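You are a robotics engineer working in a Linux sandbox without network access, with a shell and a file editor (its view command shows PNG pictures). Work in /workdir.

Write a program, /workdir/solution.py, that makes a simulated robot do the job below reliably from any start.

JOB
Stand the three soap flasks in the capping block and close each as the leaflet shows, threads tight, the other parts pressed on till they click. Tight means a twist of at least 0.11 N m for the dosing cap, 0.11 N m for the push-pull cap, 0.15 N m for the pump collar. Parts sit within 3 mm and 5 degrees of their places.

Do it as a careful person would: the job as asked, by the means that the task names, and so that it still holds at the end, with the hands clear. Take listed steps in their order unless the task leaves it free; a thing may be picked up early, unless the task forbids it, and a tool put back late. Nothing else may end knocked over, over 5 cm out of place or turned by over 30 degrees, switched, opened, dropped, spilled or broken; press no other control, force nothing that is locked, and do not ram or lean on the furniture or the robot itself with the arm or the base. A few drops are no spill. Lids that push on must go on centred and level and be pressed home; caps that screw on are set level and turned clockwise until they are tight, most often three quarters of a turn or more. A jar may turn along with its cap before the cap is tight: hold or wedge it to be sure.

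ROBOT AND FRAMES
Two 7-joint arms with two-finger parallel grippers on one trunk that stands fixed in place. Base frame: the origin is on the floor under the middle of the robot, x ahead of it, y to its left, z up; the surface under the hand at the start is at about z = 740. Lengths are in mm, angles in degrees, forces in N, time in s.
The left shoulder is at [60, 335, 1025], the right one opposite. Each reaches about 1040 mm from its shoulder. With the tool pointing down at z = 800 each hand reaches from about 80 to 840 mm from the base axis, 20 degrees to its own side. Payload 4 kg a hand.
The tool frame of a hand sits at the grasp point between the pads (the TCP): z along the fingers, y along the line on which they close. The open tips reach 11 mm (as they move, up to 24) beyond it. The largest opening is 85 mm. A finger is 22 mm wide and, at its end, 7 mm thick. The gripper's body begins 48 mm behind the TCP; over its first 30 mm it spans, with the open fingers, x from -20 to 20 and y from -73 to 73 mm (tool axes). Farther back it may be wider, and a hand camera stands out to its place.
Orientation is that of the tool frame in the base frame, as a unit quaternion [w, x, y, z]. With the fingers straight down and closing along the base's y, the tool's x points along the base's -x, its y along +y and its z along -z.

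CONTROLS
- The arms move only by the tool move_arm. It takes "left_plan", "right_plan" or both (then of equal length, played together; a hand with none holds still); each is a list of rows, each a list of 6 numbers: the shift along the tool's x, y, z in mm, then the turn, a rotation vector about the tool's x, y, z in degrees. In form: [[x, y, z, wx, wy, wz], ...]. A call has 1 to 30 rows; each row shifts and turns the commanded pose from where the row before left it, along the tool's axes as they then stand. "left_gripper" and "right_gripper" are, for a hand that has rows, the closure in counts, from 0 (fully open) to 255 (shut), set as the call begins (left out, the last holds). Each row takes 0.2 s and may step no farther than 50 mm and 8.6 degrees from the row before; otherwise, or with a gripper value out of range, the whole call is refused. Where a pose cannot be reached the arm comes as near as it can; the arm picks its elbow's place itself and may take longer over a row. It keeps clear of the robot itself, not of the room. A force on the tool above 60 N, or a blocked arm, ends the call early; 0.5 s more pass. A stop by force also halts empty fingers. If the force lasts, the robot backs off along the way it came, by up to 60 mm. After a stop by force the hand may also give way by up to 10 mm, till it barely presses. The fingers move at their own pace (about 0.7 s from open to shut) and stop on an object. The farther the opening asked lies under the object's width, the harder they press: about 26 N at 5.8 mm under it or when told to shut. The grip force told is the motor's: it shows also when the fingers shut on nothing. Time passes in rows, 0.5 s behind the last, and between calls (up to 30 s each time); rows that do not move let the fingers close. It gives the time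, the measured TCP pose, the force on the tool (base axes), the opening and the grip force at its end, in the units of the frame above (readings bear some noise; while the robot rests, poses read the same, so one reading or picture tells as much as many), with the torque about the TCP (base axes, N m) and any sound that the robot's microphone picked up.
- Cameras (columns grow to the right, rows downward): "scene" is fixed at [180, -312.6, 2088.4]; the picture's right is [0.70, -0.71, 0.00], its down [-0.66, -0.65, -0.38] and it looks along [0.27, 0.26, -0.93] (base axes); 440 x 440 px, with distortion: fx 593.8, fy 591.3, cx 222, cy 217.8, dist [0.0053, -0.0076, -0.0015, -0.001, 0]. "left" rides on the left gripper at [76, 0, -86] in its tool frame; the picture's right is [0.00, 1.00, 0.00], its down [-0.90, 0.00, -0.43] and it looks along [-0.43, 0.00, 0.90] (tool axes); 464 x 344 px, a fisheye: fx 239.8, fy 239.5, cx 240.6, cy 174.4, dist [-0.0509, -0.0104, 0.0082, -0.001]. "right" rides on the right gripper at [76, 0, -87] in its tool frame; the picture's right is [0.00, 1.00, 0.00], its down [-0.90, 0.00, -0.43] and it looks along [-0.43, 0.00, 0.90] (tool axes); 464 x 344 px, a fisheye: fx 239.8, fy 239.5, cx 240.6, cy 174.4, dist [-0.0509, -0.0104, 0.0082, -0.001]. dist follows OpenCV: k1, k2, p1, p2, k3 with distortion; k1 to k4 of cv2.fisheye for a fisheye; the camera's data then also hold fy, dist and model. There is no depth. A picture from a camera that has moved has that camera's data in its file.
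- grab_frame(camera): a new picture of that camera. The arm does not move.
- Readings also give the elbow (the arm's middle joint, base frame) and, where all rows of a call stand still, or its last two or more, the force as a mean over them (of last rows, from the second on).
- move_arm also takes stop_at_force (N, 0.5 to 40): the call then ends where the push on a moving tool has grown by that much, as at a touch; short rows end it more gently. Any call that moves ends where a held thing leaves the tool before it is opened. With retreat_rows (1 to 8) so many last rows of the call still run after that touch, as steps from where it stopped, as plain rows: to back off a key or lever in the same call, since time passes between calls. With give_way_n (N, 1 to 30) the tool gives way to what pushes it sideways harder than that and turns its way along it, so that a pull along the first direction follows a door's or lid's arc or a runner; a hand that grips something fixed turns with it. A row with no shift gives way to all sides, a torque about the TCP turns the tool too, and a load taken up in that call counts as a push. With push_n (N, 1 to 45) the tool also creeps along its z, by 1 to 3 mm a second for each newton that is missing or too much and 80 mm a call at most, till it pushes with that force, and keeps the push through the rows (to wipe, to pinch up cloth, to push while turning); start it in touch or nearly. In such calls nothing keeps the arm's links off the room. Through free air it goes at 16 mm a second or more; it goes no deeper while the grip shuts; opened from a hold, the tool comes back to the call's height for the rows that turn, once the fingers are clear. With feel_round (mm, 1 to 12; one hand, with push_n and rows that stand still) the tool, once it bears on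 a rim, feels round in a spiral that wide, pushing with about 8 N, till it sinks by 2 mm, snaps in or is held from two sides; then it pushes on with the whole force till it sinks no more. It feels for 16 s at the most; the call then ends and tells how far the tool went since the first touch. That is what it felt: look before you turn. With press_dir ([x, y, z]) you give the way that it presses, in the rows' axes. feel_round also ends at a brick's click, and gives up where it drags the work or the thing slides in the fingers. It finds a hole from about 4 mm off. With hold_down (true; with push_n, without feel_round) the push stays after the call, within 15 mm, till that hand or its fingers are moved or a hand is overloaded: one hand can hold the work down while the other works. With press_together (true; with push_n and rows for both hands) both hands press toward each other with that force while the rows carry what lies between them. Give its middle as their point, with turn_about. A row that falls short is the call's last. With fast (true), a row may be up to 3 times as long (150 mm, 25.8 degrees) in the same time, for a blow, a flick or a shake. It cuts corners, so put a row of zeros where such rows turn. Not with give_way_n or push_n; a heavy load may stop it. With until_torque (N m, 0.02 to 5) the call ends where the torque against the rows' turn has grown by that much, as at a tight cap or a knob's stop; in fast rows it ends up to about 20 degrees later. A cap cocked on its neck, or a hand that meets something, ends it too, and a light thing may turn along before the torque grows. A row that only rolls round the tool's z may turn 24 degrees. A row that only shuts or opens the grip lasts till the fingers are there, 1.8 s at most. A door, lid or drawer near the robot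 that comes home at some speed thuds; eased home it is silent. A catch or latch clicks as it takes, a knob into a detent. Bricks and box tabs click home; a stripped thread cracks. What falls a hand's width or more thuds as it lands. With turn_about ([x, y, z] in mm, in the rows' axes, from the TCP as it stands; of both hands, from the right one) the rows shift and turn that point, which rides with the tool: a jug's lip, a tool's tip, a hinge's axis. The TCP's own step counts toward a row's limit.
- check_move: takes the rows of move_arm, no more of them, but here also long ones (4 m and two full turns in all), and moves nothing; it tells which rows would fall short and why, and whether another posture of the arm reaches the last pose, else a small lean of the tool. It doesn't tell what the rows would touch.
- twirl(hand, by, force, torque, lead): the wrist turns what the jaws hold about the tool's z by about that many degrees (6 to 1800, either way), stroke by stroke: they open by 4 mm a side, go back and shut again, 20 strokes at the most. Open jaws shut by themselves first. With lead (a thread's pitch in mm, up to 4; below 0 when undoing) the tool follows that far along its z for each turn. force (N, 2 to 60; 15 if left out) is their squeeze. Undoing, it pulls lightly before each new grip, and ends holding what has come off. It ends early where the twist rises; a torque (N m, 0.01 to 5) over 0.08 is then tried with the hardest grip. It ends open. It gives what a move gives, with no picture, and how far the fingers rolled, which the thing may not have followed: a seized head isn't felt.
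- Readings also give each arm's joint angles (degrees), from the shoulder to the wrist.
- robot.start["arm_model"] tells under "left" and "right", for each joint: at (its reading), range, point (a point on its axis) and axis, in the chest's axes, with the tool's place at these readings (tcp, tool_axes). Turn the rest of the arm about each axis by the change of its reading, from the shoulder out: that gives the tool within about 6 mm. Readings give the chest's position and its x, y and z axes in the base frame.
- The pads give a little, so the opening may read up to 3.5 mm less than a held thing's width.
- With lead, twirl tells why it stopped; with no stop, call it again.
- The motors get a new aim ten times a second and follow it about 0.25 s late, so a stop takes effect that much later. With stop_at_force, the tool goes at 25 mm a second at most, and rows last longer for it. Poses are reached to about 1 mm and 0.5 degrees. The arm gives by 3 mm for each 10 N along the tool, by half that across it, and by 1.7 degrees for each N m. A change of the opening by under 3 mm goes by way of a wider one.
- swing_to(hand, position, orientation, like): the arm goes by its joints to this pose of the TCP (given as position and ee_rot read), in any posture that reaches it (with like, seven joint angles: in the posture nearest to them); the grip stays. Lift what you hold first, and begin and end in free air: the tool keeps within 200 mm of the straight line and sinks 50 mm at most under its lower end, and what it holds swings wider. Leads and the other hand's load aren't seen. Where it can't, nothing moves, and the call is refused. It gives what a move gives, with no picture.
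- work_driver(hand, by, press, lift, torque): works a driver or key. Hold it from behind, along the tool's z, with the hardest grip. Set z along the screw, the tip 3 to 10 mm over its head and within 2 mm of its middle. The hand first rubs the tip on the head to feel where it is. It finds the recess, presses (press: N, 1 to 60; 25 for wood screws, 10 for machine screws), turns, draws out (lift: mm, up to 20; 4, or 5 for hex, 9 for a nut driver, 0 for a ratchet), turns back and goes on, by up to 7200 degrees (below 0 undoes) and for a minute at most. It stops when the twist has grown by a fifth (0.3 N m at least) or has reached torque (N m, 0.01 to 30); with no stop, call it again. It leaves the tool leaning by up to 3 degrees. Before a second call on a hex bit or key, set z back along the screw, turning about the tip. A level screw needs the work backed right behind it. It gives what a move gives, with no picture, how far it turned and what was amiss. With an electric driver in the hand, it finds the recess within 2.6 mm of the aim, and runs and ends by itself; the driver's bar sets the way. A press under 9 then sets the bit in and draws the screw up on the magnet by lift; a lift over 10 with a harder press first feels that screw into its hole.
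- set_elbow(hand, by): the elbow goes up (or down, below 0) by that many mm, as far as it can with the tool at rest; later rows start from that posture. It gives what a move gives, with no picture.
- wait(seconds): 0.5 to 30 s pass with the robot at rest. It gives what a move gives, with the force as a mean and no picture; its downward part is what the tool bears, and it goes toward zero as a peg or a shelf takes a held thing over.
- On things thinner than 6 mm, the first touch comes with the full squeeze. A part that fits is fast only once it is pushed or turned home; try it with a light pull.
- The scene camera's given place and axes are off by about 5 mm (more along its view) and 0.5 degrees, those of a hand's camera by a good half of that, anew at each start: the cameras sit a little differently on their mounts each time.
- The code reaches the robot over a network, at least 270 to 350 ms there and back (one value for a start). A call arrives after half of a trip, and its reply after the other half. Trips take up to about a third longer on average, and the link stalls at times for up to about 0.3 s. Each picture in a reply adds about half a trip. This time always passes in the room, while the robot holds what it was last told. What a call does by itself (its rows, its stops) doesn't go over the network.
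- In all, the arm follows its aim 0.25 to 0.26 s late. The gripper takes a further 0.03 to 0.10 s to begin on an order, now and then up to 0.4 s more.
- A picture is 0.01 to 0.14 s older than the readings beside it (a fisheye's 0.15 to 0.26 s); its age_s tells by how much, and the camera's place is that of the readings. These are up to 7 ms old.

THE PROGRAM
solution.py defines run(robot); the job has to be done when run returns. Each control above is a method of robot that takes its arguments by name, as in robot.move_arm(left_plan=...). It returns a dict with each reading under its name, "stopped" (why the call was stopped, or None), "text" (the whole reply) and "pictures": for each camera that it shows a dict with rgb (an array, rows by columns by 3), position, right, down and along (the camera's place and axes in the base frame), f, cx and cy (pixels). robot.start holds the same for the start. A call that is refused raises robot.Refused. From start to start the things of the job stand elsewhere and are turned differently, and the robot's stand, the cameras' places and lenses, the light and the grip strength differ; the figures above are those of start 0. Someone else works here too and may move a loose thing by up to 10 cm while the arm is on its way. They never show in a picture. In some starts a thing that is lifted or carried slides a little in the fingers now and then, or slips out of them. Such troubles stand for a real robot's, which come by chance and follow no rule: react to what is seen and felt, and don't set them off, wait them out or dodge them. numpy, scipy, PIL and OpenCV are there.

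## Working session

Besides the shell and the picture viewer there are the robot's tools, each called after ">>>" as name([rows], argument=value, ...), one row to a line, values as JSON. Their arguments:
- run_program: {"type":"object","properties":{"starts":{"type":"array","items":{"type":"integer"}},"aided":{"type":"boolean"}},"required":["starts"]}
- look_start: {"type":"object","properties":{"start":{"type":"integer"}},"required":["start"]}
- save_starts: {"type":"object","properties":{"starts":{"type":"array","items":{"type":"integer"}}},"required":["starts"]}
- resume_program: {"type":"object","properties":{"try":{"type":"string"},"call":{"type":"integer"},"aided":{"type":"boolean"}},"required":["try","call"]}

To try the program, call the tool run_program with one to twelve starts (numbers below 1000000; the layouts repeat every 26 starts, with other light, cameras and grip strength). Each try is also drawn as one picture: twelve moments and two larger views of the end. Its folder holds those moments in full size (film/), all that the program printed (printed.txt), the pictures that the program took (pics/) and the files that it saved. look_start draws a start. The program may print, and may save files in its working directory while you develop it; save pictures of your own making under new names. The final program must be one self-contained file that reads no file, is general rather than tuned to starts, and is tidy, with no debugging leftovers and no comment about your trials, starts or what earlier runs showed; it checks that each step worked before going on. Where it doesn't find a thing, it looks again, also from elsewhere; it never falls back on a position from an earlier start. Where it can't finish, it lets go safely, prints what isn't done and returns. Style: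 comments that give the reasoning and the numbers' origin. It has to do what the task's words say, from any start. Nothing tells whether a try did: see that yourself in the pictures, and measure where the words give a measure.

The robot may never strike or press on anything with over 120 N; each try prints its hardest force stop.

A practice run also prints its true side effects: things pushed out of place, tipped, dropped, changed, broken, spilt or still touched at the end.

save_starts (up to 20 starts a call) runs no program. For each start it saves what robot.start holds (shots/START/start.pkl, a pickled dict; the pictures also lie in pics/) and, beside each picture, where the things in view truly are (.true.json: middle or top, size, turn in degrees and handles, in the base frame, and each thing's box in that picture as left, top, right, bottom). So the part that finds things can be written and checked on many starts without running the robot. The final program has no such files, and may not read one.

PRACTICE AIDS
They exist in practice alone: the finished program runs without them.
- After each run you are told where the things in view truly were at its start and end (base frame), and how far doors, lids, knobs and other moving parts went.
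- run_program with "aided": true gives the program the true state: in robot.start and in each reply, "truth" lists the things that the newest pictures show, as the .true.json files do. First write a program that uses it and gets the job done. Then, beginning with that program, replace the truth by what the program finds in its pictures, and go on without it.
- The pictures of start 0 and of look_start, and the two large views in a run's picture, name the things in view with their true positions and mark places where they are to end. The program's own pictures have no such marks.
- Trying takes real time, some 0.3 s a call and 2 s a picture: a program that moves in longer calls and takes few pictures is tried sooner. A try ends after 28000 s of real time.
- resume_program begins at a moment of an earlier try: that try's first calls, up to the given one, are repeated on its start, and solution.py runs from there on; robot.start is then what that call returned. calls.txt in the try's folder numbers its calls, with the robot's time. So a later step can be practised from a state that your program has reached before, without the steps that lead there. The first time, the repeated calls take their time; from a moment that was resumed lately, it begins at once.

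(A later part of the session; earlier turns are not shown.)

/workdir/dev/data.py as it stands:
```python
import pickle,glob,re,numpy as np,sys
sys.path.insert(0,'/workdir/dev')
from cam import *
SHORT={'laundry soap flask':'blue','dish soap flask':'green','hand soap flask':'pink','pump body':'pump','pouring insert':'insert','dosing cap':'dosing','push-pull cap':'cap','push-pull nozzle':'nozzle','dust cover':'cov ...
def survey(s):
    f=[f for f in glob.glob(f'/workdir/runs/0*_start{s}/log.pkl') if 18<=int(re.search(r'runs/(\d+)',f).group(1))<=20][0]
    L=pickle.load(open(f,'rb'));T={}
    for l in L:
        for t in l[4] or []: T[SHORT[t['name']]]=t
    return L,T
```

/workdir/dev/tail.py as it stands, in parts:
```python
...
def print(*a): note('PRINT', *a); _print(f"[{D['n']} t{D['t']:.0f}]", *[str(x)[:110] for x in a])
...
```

View /workdir/runs/043_start212/film.png

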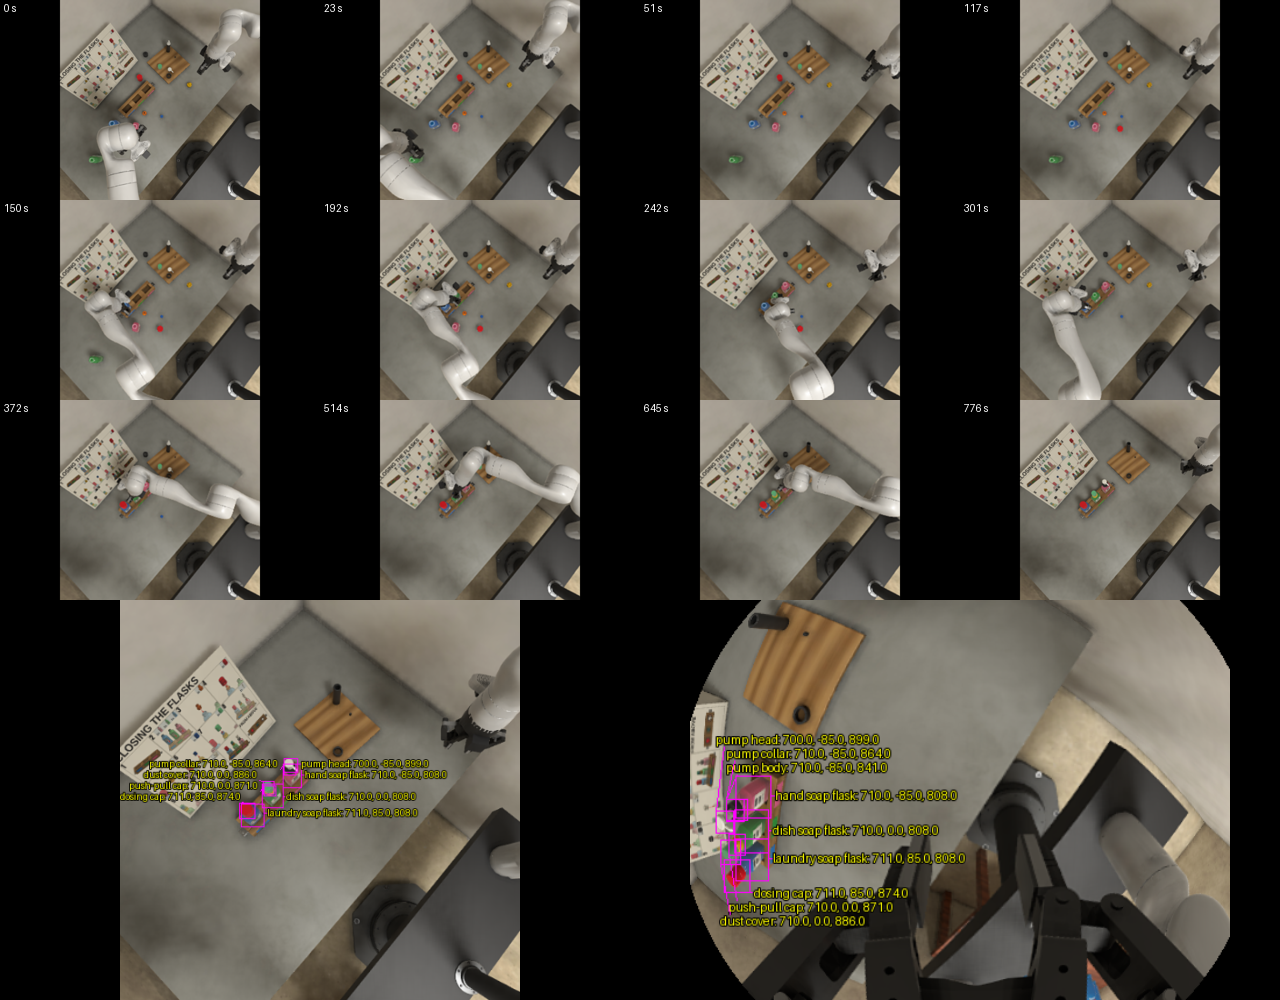

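View /workdir/runs/043_start213/film.png

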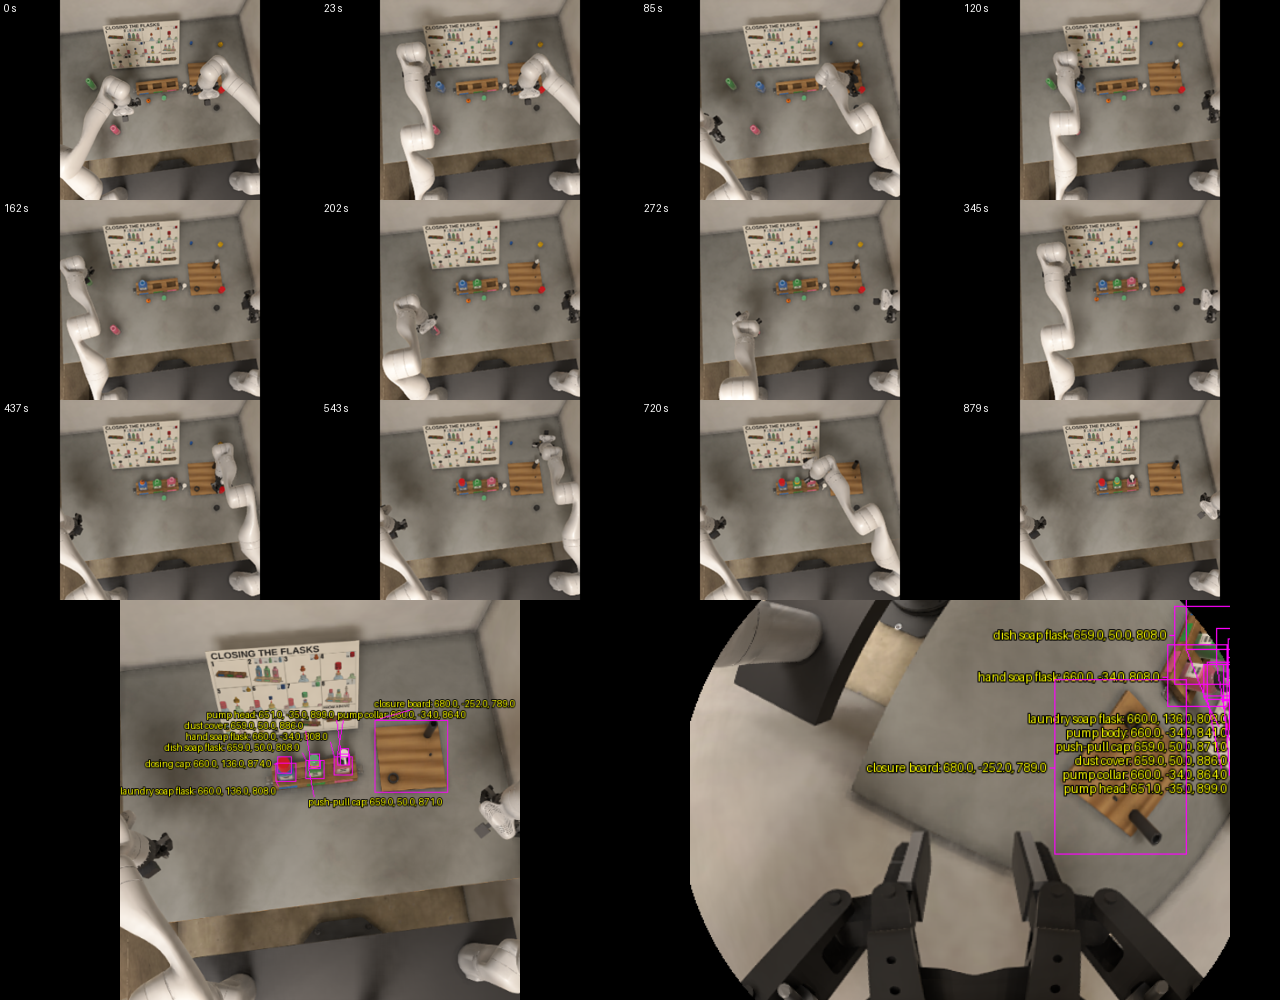

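>>> run_program(starts=[224,225,226,227,228,229,230,231,232,233,234,235])

```text
start 224: the program ran to its end; ended at 815 s after 311 calls; force stops 0; side effects: none; picture: runs/044_start224/film.png
truly, at the start (base frame, mm): laundry soap flask middle [577.0, 447.0, 800.0], turned -153.0 degrees; dish soap flask middle [485.0, 349.0, 800.0], turned 5.0 degrees; hand soap flask middle [435.0, 127.0, 800.0], turned -14.0 degrees; pump body middle [623.0, -277.0, 811.0], turned -95.0 degrees; pouring insert middle [538.0, -11.0, 753.0], turned 166.0 degrees; dosing cap middle [666.0, 99.0, 760.0], turned 171.0 degrees; push-pull cap middle [522.0, -63.0, 758.0], turned -80.0 degrees; push-pull nozzle middle [401.0, 44.0, 749.0], turned -25.0 degrees; dust cover middle [885.0, -178.0, 754.0], turned -17.0 degrees; pump collar middle [770.0, -179.0, 749.0], turned -7.0 degrees; pump head middle [556.0, -138.0, 762.0], turned -131.0 degrees; closure board middle [561.0, -209.0, 789.0], turned -95.0 degrees; closure leaflet middle [845.0, 202.0, 873.0], turned -99.0 degrees
truly, at the end (base frame, mm): laundry soap flask middle [610.0, 186.0, 808.0], turned 90.0 degrees; dish soap flask middle [611.0, 100.0, 808.0], turned -90.0 degrees; hand soap flask middle [611.0, 15.0, 808.0], turned -91.0 degrees; pump body middle [611.0, 15.0, 841.0], turned -52.0 degrees; dosing cap middle [610.0, 186.0, 874.0], turned 7.0 degrees; push-pull cap middle [611.0, 100.0, 871.0], turned 96.0 degrees; push-pull nozzle middle [611.0, 100.0, 885.0], turned -20.0 degrees; dust cover middle [611.0, 100.0, 886.0], turned 6.0 degrees; pump collar middle [611.0, 15.0, 864.0], turned 172.0 degrees; pump head middle [601.0, 15.0, 899.0], turned -91.0 degrees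; closure board middle [561.0, -210.0, 789.0], turned -96.0 degrees
The three flasks stand in the block and are closed.

start 225: the program ran to its end; ended at 1312 s after 540 calls; force stops 0; side effects: none; picture: runs/044_start225/film.png
truly, at the start (base frame, mm): laundry soap flask middle [571.0, 321.0, 800.0], turned -86.0 degrees; dish soap flask middle [739.0, 331.0, 800.0], turned -47.0 degrees; hand soap flask middle [704.0, 148.0, 800.0], turned -36.0 degrees; pump body middle [698.0, -368.0, 811.0], turned -65.0 degrees; pouring insert middle [523.0, 88.0, 753.0], turned -38.0 degrees; dosing cap middle [497.0, -130.0, 760.0], turned -24.0 degrees; push-pull cap middle [829.0, -257.0, 758.0], turned -157.0 degrees; push-pull nozzle middle [529.0, -475.0, 748.0], turned -66.0 degrees; dust cover middle [564.0, -254.0, 764.0], turned 126.0 degrees; pump collar middle [748.0, -356.0, 754.0], turned -69.0 degrees; pump head middle [743.0, -29.0, 752.0], turned -166.0 degrees; closure board middle [610.0, -341.0, 789.0], turned -65.0 degrees
truly, at the end (base frame, mm): laundry soap flask middle [660.0, 85.0, 808.0], turned -90.0 degrees; dish soap flask middle [661.0, 0.0, 808.0], turned -90.0 degrees; hand soap flask middle [661.0, -84.0, 808.0], turned -90.0 degrees; pump body middle [661.0, -84.0, 841.0], turned -36.0 degrees; dosing cap middle [660.0, 85.0, 874.0], turned -175.0 degrees; push-pull cap middle [661.0, 0.0, 871.0], turned 102.0 degrees; dust cover middle [661.0, 0.0, 886.0], turned 149.0 degrees; pump collar middle [661.0, -84.0, 864.0], turned 111.0 degrees; pump head middle [651.0, -84.0, 899.0], turned -91.0 degrees; closure board middle [610.0, -341.0, 789.0], turned -65.0 degrees
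insert: the insert is not where it was
collar: the collar would not go on
The three flasks stand in the block and are closed.

start 226: the program ran to its end; ended at 1026 s after 412 calls; force stops 0; side effects: none; picture: runs/044_start226/film.png
truly, at the start (base frame, mm): laundry soap flask middle [560.0, 263.0, 800.0], turned -35.0 degrees; dish soap flask middle [691.0, 344.0, 800.0], turned -132.0 degrees; hand soap flask middle [508.0, 70.0, 800.0], turned -121.0 degrees; pump body middle [751.0, -309.0, 811.0], turned -90.0 degrees; pouring insert middle [728.0, -13.0, 753.0], turned 162.0 degrees; dosing cap middle [688.0, -391.0, 757.0], turned 13.0 degrees; push-pull cap middle [617.0, -344.0, 768.0], turned 60.0 degrees; push-pull nozzle middle [735.0, -63.0, 749.0], turned 179.0 degrees; dust cover middle [505.0, 6.0, 754.0], turned -158.0 degrees; pump collar middle [400.0, -58.0, 749.0], turned -60.0 degrees; pump head middle [919.0, -333.0, 752.0], turned 176.0 degrees; closure board middle [683.0, -247.0, 789.0], turned -90.0 degrees
truly, at the end (base frame, mm): laundry soap flask middle [660.0, 135.0, 808.0], turned -90.0 degrees; dish soap flask middle [660.0, 49.0, 808.0], turned -91.0 degrees; hand soap flask middle [660.0, -35.0, 808.0], turned -92.0 degrees; pump body middle [660.0, -35.0, 841.0], turned -60.0 degrees; dosing cap middle [660.0, 135.0, 874.0], turned 76.0 degrees; push-pull cap middle [660.0, 49.0, 871.0], turned -54.0 degrees; dust cover middle [660.0, 49.0, 886.0], turned -157.0 degrees; pump collar middle [660.0, -35.0, 864.0], turned 140.0 degrees; pump head middle [650.0, -35.0, 899.0], turned -88.0 degrees; closure board middle [683.0, -248.0, 789.0], turned -90.0 degrees
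pump head: a place is out of reach
The three flasks stand in the block and are closed.

start 227: the program ran to its end; ended at 738 s after 297 calls; force stops 0; side effects: none; picture: runs/044_start227/film.png
truly, at the start (base frame, mm): laundry soap flask middle [546.0, 183.0, 800.0], turned 104.0 degrees; dish soap flask middle [730.0, 175.0, 800.0], turned 48.0 degrees; hand soap flask middle [827.0, 295.0, 800.0], turned 91.0 degrees; pump body middle [751.0, -309.0, 811.0], turned -90.0 degrees; pouring insert middle [524.0, -207.0, 753.0], turned 4.0 degrees; dosing cap middle [496.0, -282.0, 760.0], turned 14.0 degrees; push-pull cap middle [509.0, -146.0, 758.0], turned 93.0 degrees; push-pull nozzle middle [739.0, 108.0, 749.0], turned 56.0 degrees; dust cover middle [864.0, -247.0, 754.0], turned -48.0 degrees; pump collar middle [552.0, -396.0, 749.0], turned 7.0 degrees; pump head middle [648.0, -385.0, 752.0], turned -64.0 degrees; closure board middle [683.0, -247.0, 789.0], turned -90.0 degrees
truly, at the end (base frame, mm): laundry soap flask middle [660.0, 136.0, 808.0], turned 90.0 degrees; dish soap flask middle [660.0, 49.0, 808.0], turned -90.0 degrees; hand soap flask middle [661.0, -34.0, 808.0], turned 90.0 degrees; pump body middle [661.0, -34.0, 841.0], turned -77.0 degrees; dosing cap middle [660.0, 136.0, 874.0], turned 15.0 degrees; push-pull cap middle [660.0, 49.0, 871.0], turned -121.0 degrees; push-pull nozzle middle [660.0, 49.0, 885.0], turned 45.0 degrees; dust cover middle [660.0, 49.0, 886.0], turned -18.0 degrees; pump collar middle [661.0, -34.0, 864.0], turned -149.0 degrees; pump head middle [651.0, -34.0, 899.0], turned -89.0 degrees; closure board middle [683.0, -247.0, 789.0], turned -90.0 degrees
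The three flasks stand in the block and are closed.

start 228: the program ran to its end; ended at 744 s after 279 calls; force stops 0; side effects: none; picture: runs/044_start228/film.png
truly, at the start (base frame, mm): laundry soap flask middle [472.0, 56.0, 800.0], turned -101.0 degrees; dish soap flask middle [699.0, 246.0, 800.0], turned -124.0 degrees; hand soap flask middle [614.0, 201.0, 800.0], turned -145.0 degrees; pump body middle [701.0, -359.0, 811.0], turned -90.0 degrees; pouring insert middle [514.0, -200.0, 753.0], turned -137.0 degrees; dosing cap middle [388.0, -278.0, 760.0], turned -135.0 degrees; push-pull cap middle [612.0, -339.0, 768.0], turned 123.0 degrees; push-pull nozzle middle [719.0, -124.0, 749.0], turned 135.0 degrees; dust cover middle [695.0, -254.0, 764.0], turned 123.0 degrees; pump collar middle [762.0, -462.0, 749.0], turned -89.0 degrees; pump head middle [700.0, -45.0, 752.0], turned 32.0 degrees; closure board middle [633.0, -297.0, 789.0], turned -90.0 degrees; closure leaflet middle [850.0, 52.0, 873.0], turned -89.0 degrees
truly, at the end (base frame, mm): laundry soap flask middle [610.0, 84.0, 808.0], turned -90.0 degrees; dish soap flask middle [611.0, 0.0, 808.0], turned -90.0 degrees; hand soap flask middle [611.0, -84.0, 808.0], turned -90.0 degrees; pouring insert middle [610.0, 84.0, 873.0], turned -108.0 degrees; dosing cap middle [610.0, 84.0, 874.0], turned 121.0 degrees; push-pull cap middle [611.0, 0.0, 871.0], turned -81.0 degrees; push-pull nozzle middle [611.0, 0.0, 885.0], turned 153.0 degrees; dust cover middle [611.0, 0.0, 886.0], turned 146.0 degrees; pump collar middle [611.0, -84.0, 864.0], turned 111.0 degrees; pump head middle [601.0, -85.0, 899.0], turned -89.0 degrees; closure board middle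 [633.0, -297.0, 789.0], turned -90.0 degrees
The three flasks stand in the block and are closed.

start 229: the program ran to its end; ended at 672 s after 281 calls; force stops 0; side effects: none; picture: runs/044_start229/film.png
truly, at the start (base frame, mm): laundry soap flask middle [553.0, 269.0, 800.0], turned -27.0 degrees; dish soap flask middle [679.0, 290.0, 800.0], turned -129.0 degrees; hand soap flask middle [575.0, 140.0, 800.0], turned -13.0 degrees; pump body middle [814.0, -402.0, 811.0], turned -106.0 degrees; pouring insert middle [575.0, 52.0, 753.0], turned 158.0 degrees; dosing cap middle [440.0, -238.0, 760.0], turned 161.0 degrees; push-pull cap middle [779.0, -245.0, 768.0], turned -154.0 degrees; push-pull nozzle middle [534.0, -287.0, 749.0], turned 75.0 degrees; dust cover middle [697.0, -364.0, 764.0], turned -40.0 degrees; pump collar middle [543.0, -180.0, 749.0], turned 137.0 degrees; pump head middle [750.0, -128.0, 752.0], turned -149.0 degrees
truly, at the end (base frame, mm): laundry soap flask middle [659.0, 85.0, 808.0], turned -90.0 degrees; dish soap flask middle [661.0, -1.0, 808.0], turned -90.0 degrees; hand soap flask middle [660.0, -85.0, 808.0], turned -90.0 degrees; pump body middle [660.0, -85.0, 841.0], turned -77.0 degrees; pouring insert middle [659.0, 85.0, 873.0], turned 157.0 degrees; dosing cap middle [659.0, 85.0, 874.0], turned -22.0 degrees; push-pull cap middle [661.0, -1.0, 871.0], turned 62.0 degrees; push-pull nozzle middle [661.0, -1.0, 885.0], turned 109.0 degrees; dust cover middle [661.0, -1.0, 886.0], turned -13.0 degrees; pump collar middle [660.0, -85.0, 864.0], turned -44.0 degrees; pump head middle [650.0, -85.0, 899.0], turned -89.0 degrees
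green flask: the green flask slipped out of the fingers
The three flasks stand in the block and are closed.

start 230: the program ran to its end; ended at 1127 s after 422 calls; force stops 0; side effects: none; picture: runs/044_start230/film.png
truly, at the start (base frame, mm): laundry soap flask middle [492.0, 119.0, 800.0], turned 29.0 degrees; dish soap flask middle [658.0, 401.0, 800.0], turned 176.0 degrees; hand soap flask middle [533.0, 367.0, 800.0], turned 127.0 degrees; pump body middle [589.0, -229.0, 811.0], turned -99.0 degrees; pouring insert middle [616.0, -323.0, 753.0], turned 79.0 degrees; dosing cap middle [526.0, -224.0, 770.0], turned 63.0 degrees; push-pull cap middle [693.0, -46.0, 758.0], turned -142.0 degrees; push-pull nozzle middle [823.0, -171.0, 749.0], turned 85.0 degrees; dust cover middle [507.0, 38.0, 754.0], turned -154.0 degrees; pump collar middle [474.0, -51.0, 759.0], turned -100.0 degrees; pump head middle [456.0, -112.0, 762.0], turned 122.0 degrees; closure board middle [532.0, -156.0, 789.0], turned -99.0 degrees
truly, at the end (base frame, mm): laundry soap flask middle [610.0, 185.0, 808.0], turned 90.0 degrees; dish soap flask middle [611.0, 100.0, 808.0], turned 90.0 degrees; hand soap flask middle [610.0, 16.0, 808.0], turned 89.0 degrees; pump body middle [610.0, 16.0, 841.0], turned -70.0 degrees; dosing cap middle [610.0, 185.0, 874.0], turned 9.0 degrees; push-pull cap middle [611.0, 100.0, 871.0], turned 130.0 degrees; dust cover middle [611.0, 100.0, 886.0], turned -145.0 degrees; pump collar middle [610.0, 16.0, 864.0], turned 77.0 degrees; pump head middle [600.0, 15.0, 899.0], turned -90.0 degrees; closure board middle [532.0, -157.0, 789.0], turned -99.0 degrees
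dosing cap: the dosing cap is not where it was
dosing cap: the dosing cap slipped out of the fingers
The three flasks stand in the block and are closed.

start 231: the program ran to its end; ended at 824 s after 339 calls; force stops 0; side effects: none; picture: runs/044_start231/film.png
truly, at the start (base frame, mm): laundry soap flask middle [751.0, 296.0, 800.0], turned -18.0 degrees; dish soap flask middle [494.0, 260.0, 800.0], turned -104.0 degrees; hand soap flask middle [734.0, 216.0, 800.0], turned 121.0 degrees; pump body middle [782.0, -407.0, 811.0], turned -109.0 degrees; pouring insert middle [541.0, -316.0, 753.0], turned 1.0 degrees; dosing cap middle [744.0, -175.0, 757.0], turned 158.0 degrees; push-pull cap middle [526.0, -58.0, 758.0], turned -130.0 degrees; push-pull nozzle middle [759.0, -127.0, 749.0], turned -79.0 degrees; dust cover middle [481.0, -332.0, 754.0], turned 25.0 degrees; pump collar middle [552.0, -217.0, 749.0], turned -40.0 degrees; pump head middle [656.0, -288.0, 762.0], turned -113.0 degrees; closure board middle [738.0, -326.0, 789.0], turned -109.0 degrees
truly, at the end (base frame, mm): laundry soap flask middle [661.0, 86.0, 808.0], turned -90.0 degrees; dish soap flask middle [660.0, 1.0, 808.0], turned -91.0 degrees; hand soap flask middle [660.0, -85.0, 808.0], turned 89.0 degrees; pump body middle [660.0, -85.0, 841.0], turned -80.0 degrees; dosing cap middle [661.0, 86.0, 874.0], turned -111.0 degrees; push-pull cap middle [660.0, 1.0, 871.0], turned 38.0 degrees; dust cover middle [660.0, 1.0, 886.0], turned 67.0 degrees; pump collar middle [660.0, -85.0, 864.0], turned 141.0 degrees; pump head middle [651.0, -85.0, 899.0], turned -90.0 degrees
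The three flasks stand in the block and are closed.

start 232: the program ran to its end; ended at 2866 s after 996 calls; force stops 0; side effects: none; picture: runs/044_start232/film.png
truly, at the start (base frame, mm): laundry soap flask middle [630.0, 270.0, 800.0], turned -51.0 degrees; dish soap flask middle [550.0, 288.0, 800.0], turned 68.0 degrees; hand soap flask middle [755.0, 83.0, 800.0], turned 16.0 degrees; pump body middle [751.0, -319.0, 811.0], turned -90.0 degrees; pouring insert middle [545.0, -346.0, 753.0], turned 110.0 degrees; dosing cap middle [677.0, -159.0, 770.0], turned 58.0 degrees; push-pull cap middle [953.0, -258.0, 758.0], turned -79.0 degrees; push-pull nozzle middle [733.0, -70.0, 749.0], turned -29.0 degrees; dust cover middle [687.0, -428.0, 754.0], turned 113.0 degrees; pump collar middle [490.0, -106.0, 749.0], turned -138.0 degrees; pump head middle [755.0, -168.0, 762.0], turned -25.0 degrees; closure board middle [682.0, -257.0, 789.0], turned -90.0 degrees; closure leaflet middle [919.0, 128.0, 873.0], turned -84.0 degrees
truly, at the end (base frame, mm): laundry soap flask middle [660.0, 136.0, 808.0], turned -90.0 degrees; dish soap flask middle [661.0, 50.0, 808.0], turned 90.0 degrees; hand soap flask middle [660.0, -35.0, 808.0], turned -90.0 degrees; pump body middle [660.0, -35.0, 841.0], turned -59.0 degrees; dosing cap middle [660.0, 136.0, 874.0], turned -81.0 degrees; push-pull cap middle [661.0, 50.0, 871.0], turned 153.0 degrees; dust cover middle [661.0, 50.0, 886.0], turned -143.0 degrees; pump collar middle [660.0, -35.0, 864.0], turned 27.0 degrees; pump head middle [420.0, -148.0, 752.0], turned 106.0 degrees; closure board middle [682.0, -258.0, 789.0], turned -90.0 degrees
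push-pull cap: the push-pull cap is not where it was
push-pull cap: the push-pull cap slipped out of the fingers
pump head: the pump head slipped out of the fingers
pump head: the robot refused a swing (it found no way there; nothing moved)
pump head: nowhere to be seen: pump head
pump head: the pump head is not where it was
pump head: nowhere to be seen: pump head
pump head: the fingertips do not feel the pump head
Not done: pump head.

start 233: the program ran to its end; ended at 804 s after 324 calls; force stops 0; side effects: none; picture: runs/044_start233/film.png
truly, at the start (base frame, mm): laundry soap flask middle [701.0, 448.0, 800.0], turned -102.0 degrees; dish soap flask middle [550.0, 280.0, 800.0], turned -102.0 degrees; hand soap flask middle [504.0, 359.0, 800.0], turned -152.0 degrees; pump body middle [793.0, -287.0, 811.0], turned -89.0 degrees; pouring insert middle [717.0, -8.0, 753.0], turned -40.0 degrees; dosing cap middle [719.0, -226.0, 770.0], turned 128.0 degrees; push-pull cap middle [555.0, -40.0, 758.0], turned -50.0 degrees; push-pull nozzle middle [652.0, -90.0, 749.0], turned -55.0 degrees; dust cover middle [563.0, 115.0, 754.0], turned -136.0 degrees; pump collar middle [585.0, -95.0, 749.0], turned -1.0 degrees; pump head middle [505.0, -250.0, 752.0], turned -52.0 degrees
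truly, at the end (base frame, mm): laundry soap flask middle [660.0, 186.0, 808.0], turned -90.0 degrees; dish soap flask middle [660.0, 101.0, 808.0], turned -90.0 degrees; hand soap flask middle [659.0, 15.0, 808.0], turned 90.0 degrees; pump body middle [659.0, 15.0, 841.0], turned -59.0 degrees; dosing cap middle [660.0, 186.0, 874.0], turned -6.0 degrees; push-pull cap middle [660.0, 101.0, 871.0], turned 97.0 degrees; dust cover middle [660.0, 101.0, 886.0], turned -132.0 degrees; pump collar middle [659.0, 15.0, 864.0], turned -136.0 degrees; pump head middle [649.0, 15.0, 899.0], turned -91.0 degrees
collar: the collar is not where it was
The three flasks stand in the block and are closed.

start 234: the program ran to its end; ended at 696 s after 295 calls; force stops 0; side effects: none; picture: runs/044_start234/film.png
truly, at the start (base frame, mm): laundry soap flask middle [619.0, 311.0, 800.0], turned -8.0 degrees; dish soap flask middle [510.0, 414.0, 800.0], turned -93.0 degrees; hand soap flask middle [706.0, 233.0, 800.0], turned -177.0 degrees; pump body middle [701.0, -259.0, 811.0], turned -90.0 degrees; pouring insert middle [708.0, 84.0, 753.0], turned -89.0 degrees; dosing cap middle [800.0, -216.0, 760.0], turned 60.0 degrees; push-pull cap middle [363.0, -44.0, 758.0], turned -80.0 degrees; push-pull nozzle middle [457.0, 15.0, 749.0], turned -148.0 degrees; dust cover middle [471.0, 100.0, 754.0], turned -159.0 degrees; pump collar middle [591.0, -338.0, 749.0], turned 144.0 degrees; pump head middle [559.0, -267.0, 762.0], turned -105.0 degrees; closure board middle [633.0, -197.0, 789.0], turned -90.0 degrees
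truly, at the end (base frame, mm): laundry soap flask middle [610.0, 184.0, 808.0], turned -91.0 degrees; dish soap flask middle [611.0, 100.0, 808.0], turned -90.0 degrees; hand soap flask middle [611.0, 16.0, 808.0], turned 90.0 degrees; pump body middle [610.0, 15.0, 841.0], turned -46.0 degrees; dosing cap middle [610.0, 184.0, 874.0], turned -117.0 degrees; push-pull cap middle [611.0, 100.0, 871.0], turned 73.0 degrees; dust cover middle [611.0, 100.0, 886.0], turned -160.0 degrees; pump collar middle [611.0, 16.0, 864.0], turned -25.0 degrees; pump head middle [601.0, 15.0, 899.0], turned -90.0 degrees; closure board middle [633.0, -197.0, 789.0], turned -90.0 degrees
The three flasks stand in the block and are closed.

start 235: the program ran to its end; ended at 1105 s after 412 calls; force stops 0; side effects: none; picture: runs/044_start235/film.png
truly, at the start (base frame, mm): laundry soap flask middle [536.0, 127.0, 800.0], turned -78.0 degrees; dish soap flask middle [575.0, 355.0, 800.0], turned 50.0 degrees; hand soap flask middle [666.0, 433.0, 800.0], turned -94.0 degrees; pump body middle [751.0, -259.0, 811.0], turned -90.0 degrees; pouring insert middle [826.0, -198.0, 753.0], turned 120.0 degrees; dosing cap middle [533.0, -300.0, 760.0], turned -23.0 degrees; push-pull cap middle [683.0, -111.0, 768.0], turned -151.0 degrees; push-pull nozzle middle [720.0, -40.0, 749.0], turned -130.0 degrees; dust cover middle [780.0, -329.0, 754.0], turned 174.0 degrees; pump collar middle [537.0, 7.0, 749.0], turned -115.0 degrees; pump head middle [462.0, 62.0, 752.0], turned -125.0 degrees; closure board middle [683.0, -197.0, 789.0], turned -90.0 degrees; closure leaflet middle [890.0, 219.0, 873.0], turned -101.0 degrees
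truly, at the end (base frame, mm): laundry soap flask middle [659.0, 185.0, 808.0], turned -90.0 degrees; dish soap flask middle [661.0, 100.0, 808.0], turned 90.0 degrees; hand soap flask middle [661.0, 16.0, 808.0], turned -90.0 degrees; pump body middle [661.0, 15.0, 841.0], turned -78.0 degrees; dosing cap middle [659.0, 185.0, 874.0], turned 54.0 degrees; push-pull cap middle [661.0, 100.0, 871.0], turned -47.0 degrees; dust cover middle [661.0, 100.0, 886.0], turned 118.0 degrees; pump collar middle [661.0, 16.0, 864.0], turned 76.0 degrees; pump head middle [651.0, 15.0, 899.0], turned -89.0 degrees
blue flask: the nozzle is not where it was
dust cover: the dust cover is not where it was
The three flasks stand in the block and are closed.
```

View /workdir/runs/044_start232/film.png

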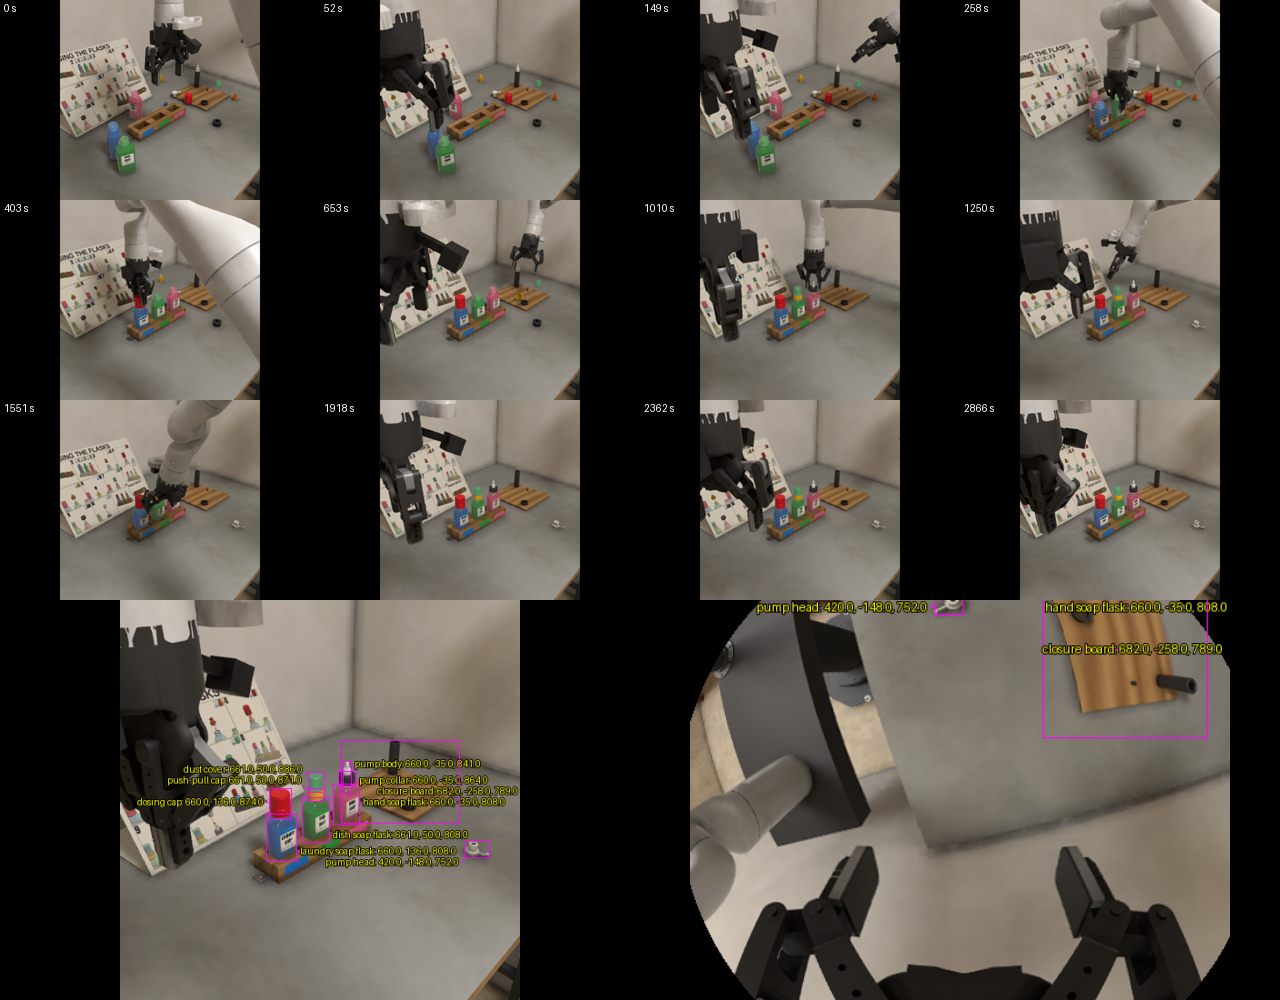

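```bash
cd /workdir; ls runs/044_start232/pics | wc -l; ls runs/044_start232/pics | tail -6; cat runs/044_start232/pics/$(ls runs/044_start232/pics | grep json | tail -1); python - <<'EOF'
L=[l.split() for l in open('/workdir/runs/044_start232/calls.txt') if l[0].isdigit()]
s='';n=0
for l in L:
    k={'move_arm':'m','swing_to':'s','grab_frame':'G','wait':'w'}.get(l[3],'?')
    if k=='G': n+=1
    if int(l[0])%50==1: s+=f'\n{l[0]} t{l[1]} pic{n} '
    s+=k+('!' if len(l)>4 else '')
print(s)
EOF
ls dev; cat dev/mock.py
```

```text
592
994_right.json
994_right.png
996_right.json
996_right.png
998_right.json
998_right.png
{"position": [629.1, -205.9, 1147.9], "right": [-1.0, 0.0018, 0.0002], "down": [0.0017, 0.9033, 0.429], "along": [0.0006, 0.429, -0.9033], "f": 239.8, "cx": 240.6, "cy": 174.4, "fy": 239.5, "dist": [-0.0509, -0.0104, 0.0082, -0.001], "model": "fisheye", "age_s": 0.184}
1 t1.3 pic0 mmmsGsGsGsGsmsGsGsGsGssGssGssGsGsssGssssGssssGsGss
51 t173.3 pic17 GsGsGsGsmsGsmmmssmmmGsGsmmmssssmmmGsGsmmmssssmmmGs
101 t308.1 pic26 msGsmmmsssmmmGmssGsmmmsssmmmmsssmmmmmsmmmmsmmmmmmm
151 t426.6 pic29 mmsmsGmsmsGsGsGsGsmsGsGsGsGssGsGsGsGmsGsmmmssmsmsG
201 t577.7 pic44 sGsGsGsmsGsGsGsGssGsGsGsGsGsGsGsGmssGsmmmsssmmmmsG
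251 t739.1 pic61 sGsGsGsmsGsmmmsssmmmmmsmmmmsmmmmsmmmmmmmmmsmssGsmm
301 t864.5 pic66 msssmmmGmssGsmmmsssmmmGmsGsmmmsssmmmGmssGsmmmsssmm
351 t968.6 pic72 mmssssmmmmmsmmmmsmmmmmmmmmmsssmmmmssGssGsGssGmsGsm
401 t1100.2 pic77 mmsssmmmmmsGsGsGsGmsGsmmmmsmsGsGsGsGsmsGsGsGsGsssG
451 t1233.3 pic91 sGsssGsssGsssGsGsGsssGsssGsGmsGsGsGsGsmsGsGsGsGssG
501 t1359.6 pic109 sGsssGsssGsssGsGsGsssGsssGsGmssmssmsGsGsGsGsmsGsGs
551 t1490.8 pic125 GsGssGsssGsGsGsssGsGsGsGssGsGmsGsGsGsGsmsGsGsGsGss
601 t1640.6 pic144 sGsssGssGsGsssGsGsGsGsGsGmsGsGsGsmsGssGsGssGsGsssG
651 t1793.0 pic163 ssGsGssGssGsGmsmsGsGsGsGsmsGsGsGsGssGssGssGssGsssG
701 t1954.4 pic181 sGsGsGsGsGmsGsGsGsGsmsGsGsGsGsssGsssGssGsGsssGsGsG
751 t2110.0 pic201 sGsGsGmsGsGsGsmsGssGsGsGsGmsGmsmsGsGsGsGsmsGsGsGsG
801 t2253.3 pic221 sssGsssGssGsGsssGsGsGsGsGsGmsGsGsGsGsmsGsGsGsGsssG
851 t2400.4 pic240 sssGssGsGsssGsGsGsGsGsGmsGsGsGsmsGssGsGsssGssGsssG
901 t2592.4 pic258 sGsGsGsGsGmsmsGsGsGsGsmsGsGsGsGsssGssGssGsGsssGsGs
951 t2731.9 pic278 GsGsGsGmsGsGsGsGsmsGsGsGsGssGsGssGsGmssmmms
a.png
a16.png
a17.png
b.png
base.py
build.sh
cal1.py
cam.py
chk.py
data.py
dims.py
e.py
e7.py
e8.py
ev1.py
ev10.py
ev2.py
ev3.py
ev4.py
ev5.py
ev6.py
ev7.py
ev8.py
ev9.py
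exp.py
final_a.py
lay.py
looks.py
mock.py
model.py
mont.py
mounts.pkl
o.py
ov.sh
pl.sh
prof
rp.py
run1.py
run2.py
run3.py
scene0.png
scene1.png
scene2.png
scenes.pkl
show.py
src_021
src_038
src_a
st1.py
st2.py
st3.py
sub.py
t1.py
t10.py
t11.py
t12.py
t13.py
t14.py
t15.py
t16.py
t17.py
t2.py
t3.py
t4.py
t5.py
t6.py
t7.py
t8.py
t9.py
tail.py
tr.sh
truth.pkl
v1.py
v2.py
v3.py
vis.py
wt.py
x1.py
x10.py
x11.py
x2.py
x3.py
x4.py
x5.py
x6.py
x7.py
x8.py
x9.py
"kinematic mock: runs the job on the fitted scenes, no pictures"
import os;os.environ['OMP_NUM_THREADS']=os.environ['OPENBLAS_NUM_THREADS']='1'
import sys,glob,pickle,time
exec(''.join(open(f).read() for f in sorted(glob.glob('/workdir/src/?_*.py'))))
sys.path.insert(0,'/workdir/dev')
import data
np.set_printoptions(precision=1,suppress=True,linewidth=170)
NAME={'blue':'blue flask','green':'green flask','pink':'pink flask','pump':'pump','insert':'insert','dosing':'dosing cap','cap':'push-pull cap','nozzle':'nozzle','cover':'dust cover','collar':'collar','head':'pump head','board':'board','leaflet':'leaflet'}
SC=pickle.load(open('/workdir/dev/scenes.pkl','rb'))
if not os.path.exists('/workdir/dev/truth.pkl'): pickle.dump({s:{NAME[k]:t for k,t in data.survey(s)[1].items()} for s in range(26)},open('/workdir/dev/truth.pkl','wb'))
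TR=pickle.load(open('/workdir/dev/truth.pkl','rb'))
def true_thing(n,t):
    c=np.array(t['centre'],float);R=yawed(t['yaw'])
    if n=='pump head': R=yawed(t['yaw']-90); c=c-R@[9.5,0,0]
    if n=='board': return Thing(n,[c[0],c[1],740],yawed(t['yaw']+90))
    if n=='leaflet': R=yawed(t['yaw']+90); return Thing(n,np.r_[c[:2],740]-R@[96,0,0],R)
    return Thing(n,np.r_[c[:2],t['foot_top_z'][0]],R)
class Robot:
    class Refused(Exception): pass
    def __init__(s,n): s.start=pickle.load(open(f'/workdir/shots/{n}/start.pkl','rb'))
def mock(n,flip=False):
    job=Job(Robot(n));S=job.scene;out=[];st={'t':0,'min':99}
    def fill(views):
        for k,(p,R) in SC[n][0].items(): S.things[k]=Thing(k,p,R)
        S.pockets=SC[n][1]
        for k,t in TR[n].items():
            if t['tilt']<3: S.things[k]=true_thing(k,t)
            elif t['tilt']<30: S.things[k]=Thing(k,np.array(t['centre'])-UP*SHAPES[k].height/2).nudged(np.r_[0,0,0,t['tilt'],0,0])
            elif flip and k in CUPS and t['tilt']>60: S.things[k]=S[k].nudged(np.r_[0,0,0,0,0,180.])
        for t in S.things.values():
            t.match=1.
            if t.tilt<1 and t.name in PARTS and t.name!='pump head': t.R=S['block'].R
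    fill(0);S.survey=fill;S.track=lambda name,views:S[name];S.refine=lambda *a:out.append('ex:'+a[0][:4]);S.vanished=lambda v:[];S.aimed=lambda v,t:t
    for arm in job.arms:
        def swing(po,halvings=2,arm=arm):
            q=arm.exact(po);r=job.planner.swing_room(arm,arm.q,q);st['t']+=1.2+np.abs(q-arm.q).max()/18
            if r<-3: out.append(f'[tight {arm.name[0]} {r:.0f} t{st["t"]:.0f}]')
            arm.q,arm.p,arm.R,arm.aim,arm.parked,arm.stopped=q,po.p,po.R,(po.p,po.R),False,None
        def follow(poses,arm=arm,**o):
            st['t']+=1+.2*len(poses);arm.aim=arm.p,arm.R=poses[-1];arm.parked=False;arm.stopped=None
            if 'stop_at_force' in o and arm.held and arm.held.name in PRESSED: arm.aim=arm.p,arm.R=arm.p+UP*16,arm.R
            elif 'stop_at_force' in o and arm.held: arm.aim=arm.p,arm.R=arm.p+UP*8,arm.R
            po=arm.posture_for(arm.p,arm.R,900)
            if po is None: out.append(f'[noik {arm.name[0]} {arm.p}]')
            else: arm.q=arm.exact(po)
            arm.clicked=True
            if 'until_torque' in o:
                st['turn']=st.get('turn',0)+8*len(poses)
                if st['turn']>540: st['turn']=0;arm.stopped='x'
            arm.torque=np.array([0,0,.5])
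            return 'stop_at_force' in o and arm.opening==0
        def so(w,arm=arm): st['t']+=1.3;arm.opening=w
        arm.swing,arm.follow,arm.set_opening,arm.look=swing,follow,so,lambda:None
    def grip(arm,held,width): arm.held=held;arm.opening=width
    job.grip=grip;globals()['balance']=lambda *a:0
    pk=job.pick
    def pick(plan):
        l=lambda R:round(angle_between(R[:,2],-UP))
        out.append(f"{plan.held.name.split()[0][:4]}{'-'+plan.held.name[-3:] if plan.held.name=='pump head' else ''}:{plan.arm.name[0].upper()}{l(plan.pick.posture.R)}/{l(plan.place.posture.R)}"+(f'c{plan.cost:.0f}' if plan.cost>22 else '')+('' if plan.place.thing.p[2]>745 and plan.place.thing.tilt<3 else '*'));return pk(plan)
    job.pick=pick;job.search=lambda :(_ for _ in ()).throw(KeyError('stop'));dr=job.drag;job.drag=lambda n:(out.append('DRAG'),dr(n));globals()['print']=lambda *a:out.append('<'+str(a[0])[:70]+'>')
    t0=time.time()
    try: job.do()
    except (Trouble,KeyError) as e: out.append(f'FAIL {e}')
    return f'{n}: '+' '.join(out)+f' | t{st["t"]:.0f} cpu{time.time()-t0:.0f}'
if __name__=='__main__':
    from multiprocessing import Pool
    ss=[int(a) for a in sys.argv[1:]] or range(26)
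    for r in Pool(2).imap(mock,ss): sys.stdout.write(r+'\n')
```

```bash
cd /workdir; cat dev/looks.py | head -40; cat > dev/m2.py <<'EOF'
import sys,glob,os,cv2,numpy as np
d,a,b=sys.argv[1],int(sys.argv[2]),int(sys.argv[3]);cols=int(sys.argv[4]) if len(sys.argv)>4 else 5
F=sorted((int(os.path.basename(f).split('_')[0]),f) for f in glob.glob(d+'/pics/*.png'))
I=[]
for n,f in F:
    if a<=n<=b:
        im=cv2.imread(f);im=cv2.resize(im,(1600//cols,1600//cols*344//464));cv2.putText(im,os.path.basename(f)[:-4],(3,14),0,.5,(0,255,255));I.append(im)
I+=[I[0]*0]*(-len(I)%cols)
cv2.imwrite('/workdir/dev/m2.png',np.vstack([np.hstack(I[i:i+cols]) for i in range(0,len(I),cols)]))
EOF
python dev/m2.py runs/044_start232 395 480
```

```text
import os;os.environ['OMP_NUM_THREADS']=os.environ['OPENBLAS_NUM_THREADS']='1'
from vis import *
import glob
cv2.setNumThreads(1)
def looks(run,s,tags=None):
    L=pickle.load(open(f'/workdir/runs/{run}_start{s}/looks.pkl','rb'));cams={}
    last={l['arm']:l for l in L}
    for l in L:
        if tags and l['tag'] not in tags: continue
        pic=dict(l['pic']);pic['rgb']=cv2.imdecode(pic['rgb'],1)
        if l['arm'] not in cams:
            c=cams[l['arm']]=Camera(pic);c.mount=last[l['arm']]['mount'];c.cast=last[l['arm']]['cast']
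        l['view']=View(cams[l['arm']],pic,l['p'],l['R'],l['opening']);l['s']=s
        S=Scene();S.mounted=l['mounted'];S.pockets=l['pockets']
        for k,(p,R,m) in l['scene'].items(): S.things[k]=Thing(k,p,R);S[k].match=m
        l['S']=S
        yield l
def starts(run): return sorted(int(f.split('start')[1].split('/')[0]) for f in glob.glob(f'/workdir/runs/{run}_start*/looks.pkl'))
def examined(run,s):
    "groups of close-ups on one thing"
    grp=[]
    for l in looks(run,s):
        if l['tag']=='close_ups':
            v=l['view'];sight=v.hand_R@unit(np.array([-0.2,0,1]))
            l['name']=min(ORDER,key=lambda n:angle_between(l['S'][n].middle-v.given_p,sight)+.1*abs(np.linalg.norm(l['S'][n].middle-v.given_p)-180-SHAPES[n].height))
            if grp and not(np.allclose(grp[0]['S'][grp[0]['name']].p,l['S'][l['name']].p) and len(grp)<4): yield grp;grp=[]
            grp.append(l)
        elif grp: yield grp;grp=[]
    if grp: yield grp
```

View /workdir/dev/m2.png

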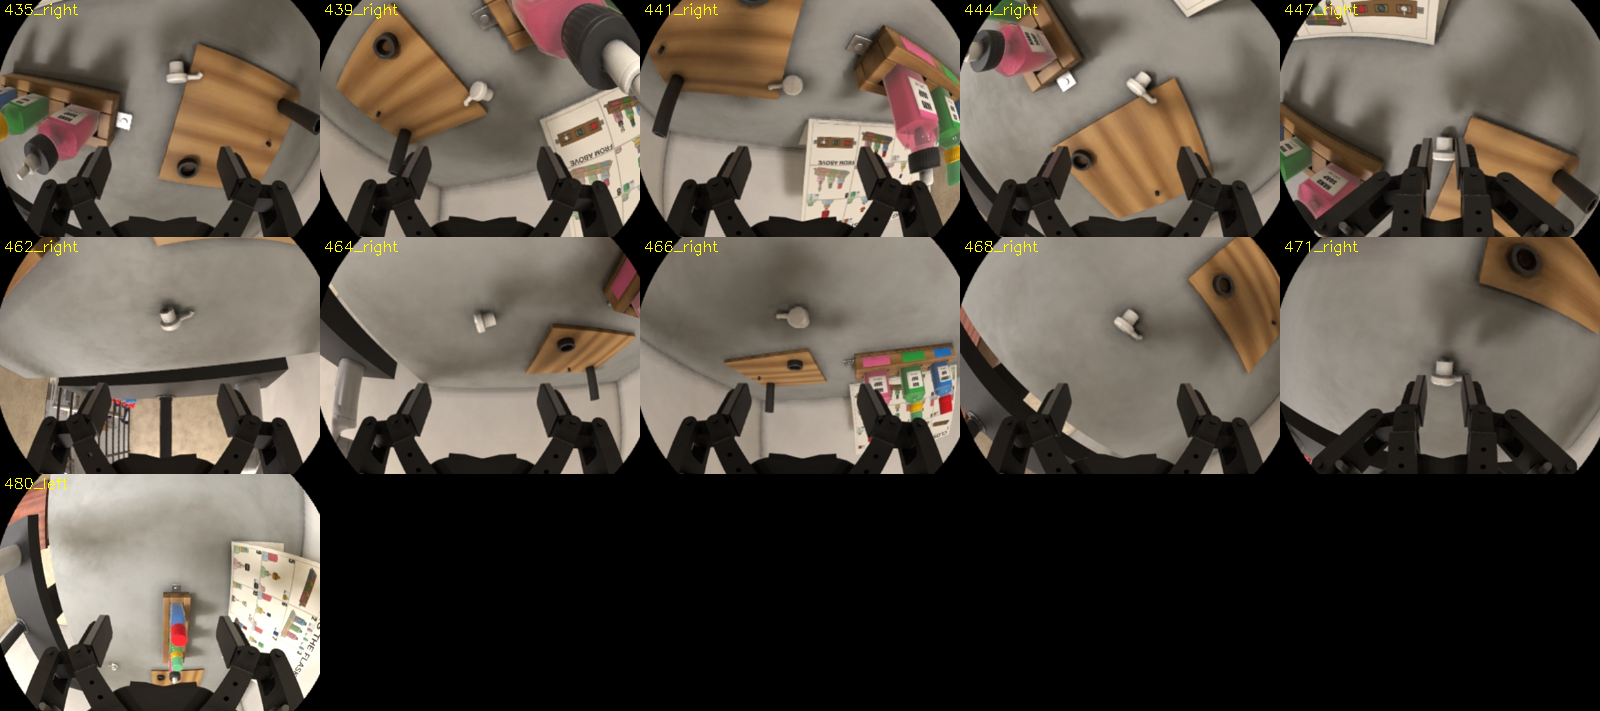

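```bash
cd /workdir; python dev/m2.py runs/044_start232 478 570
```

```text
(no output)
```

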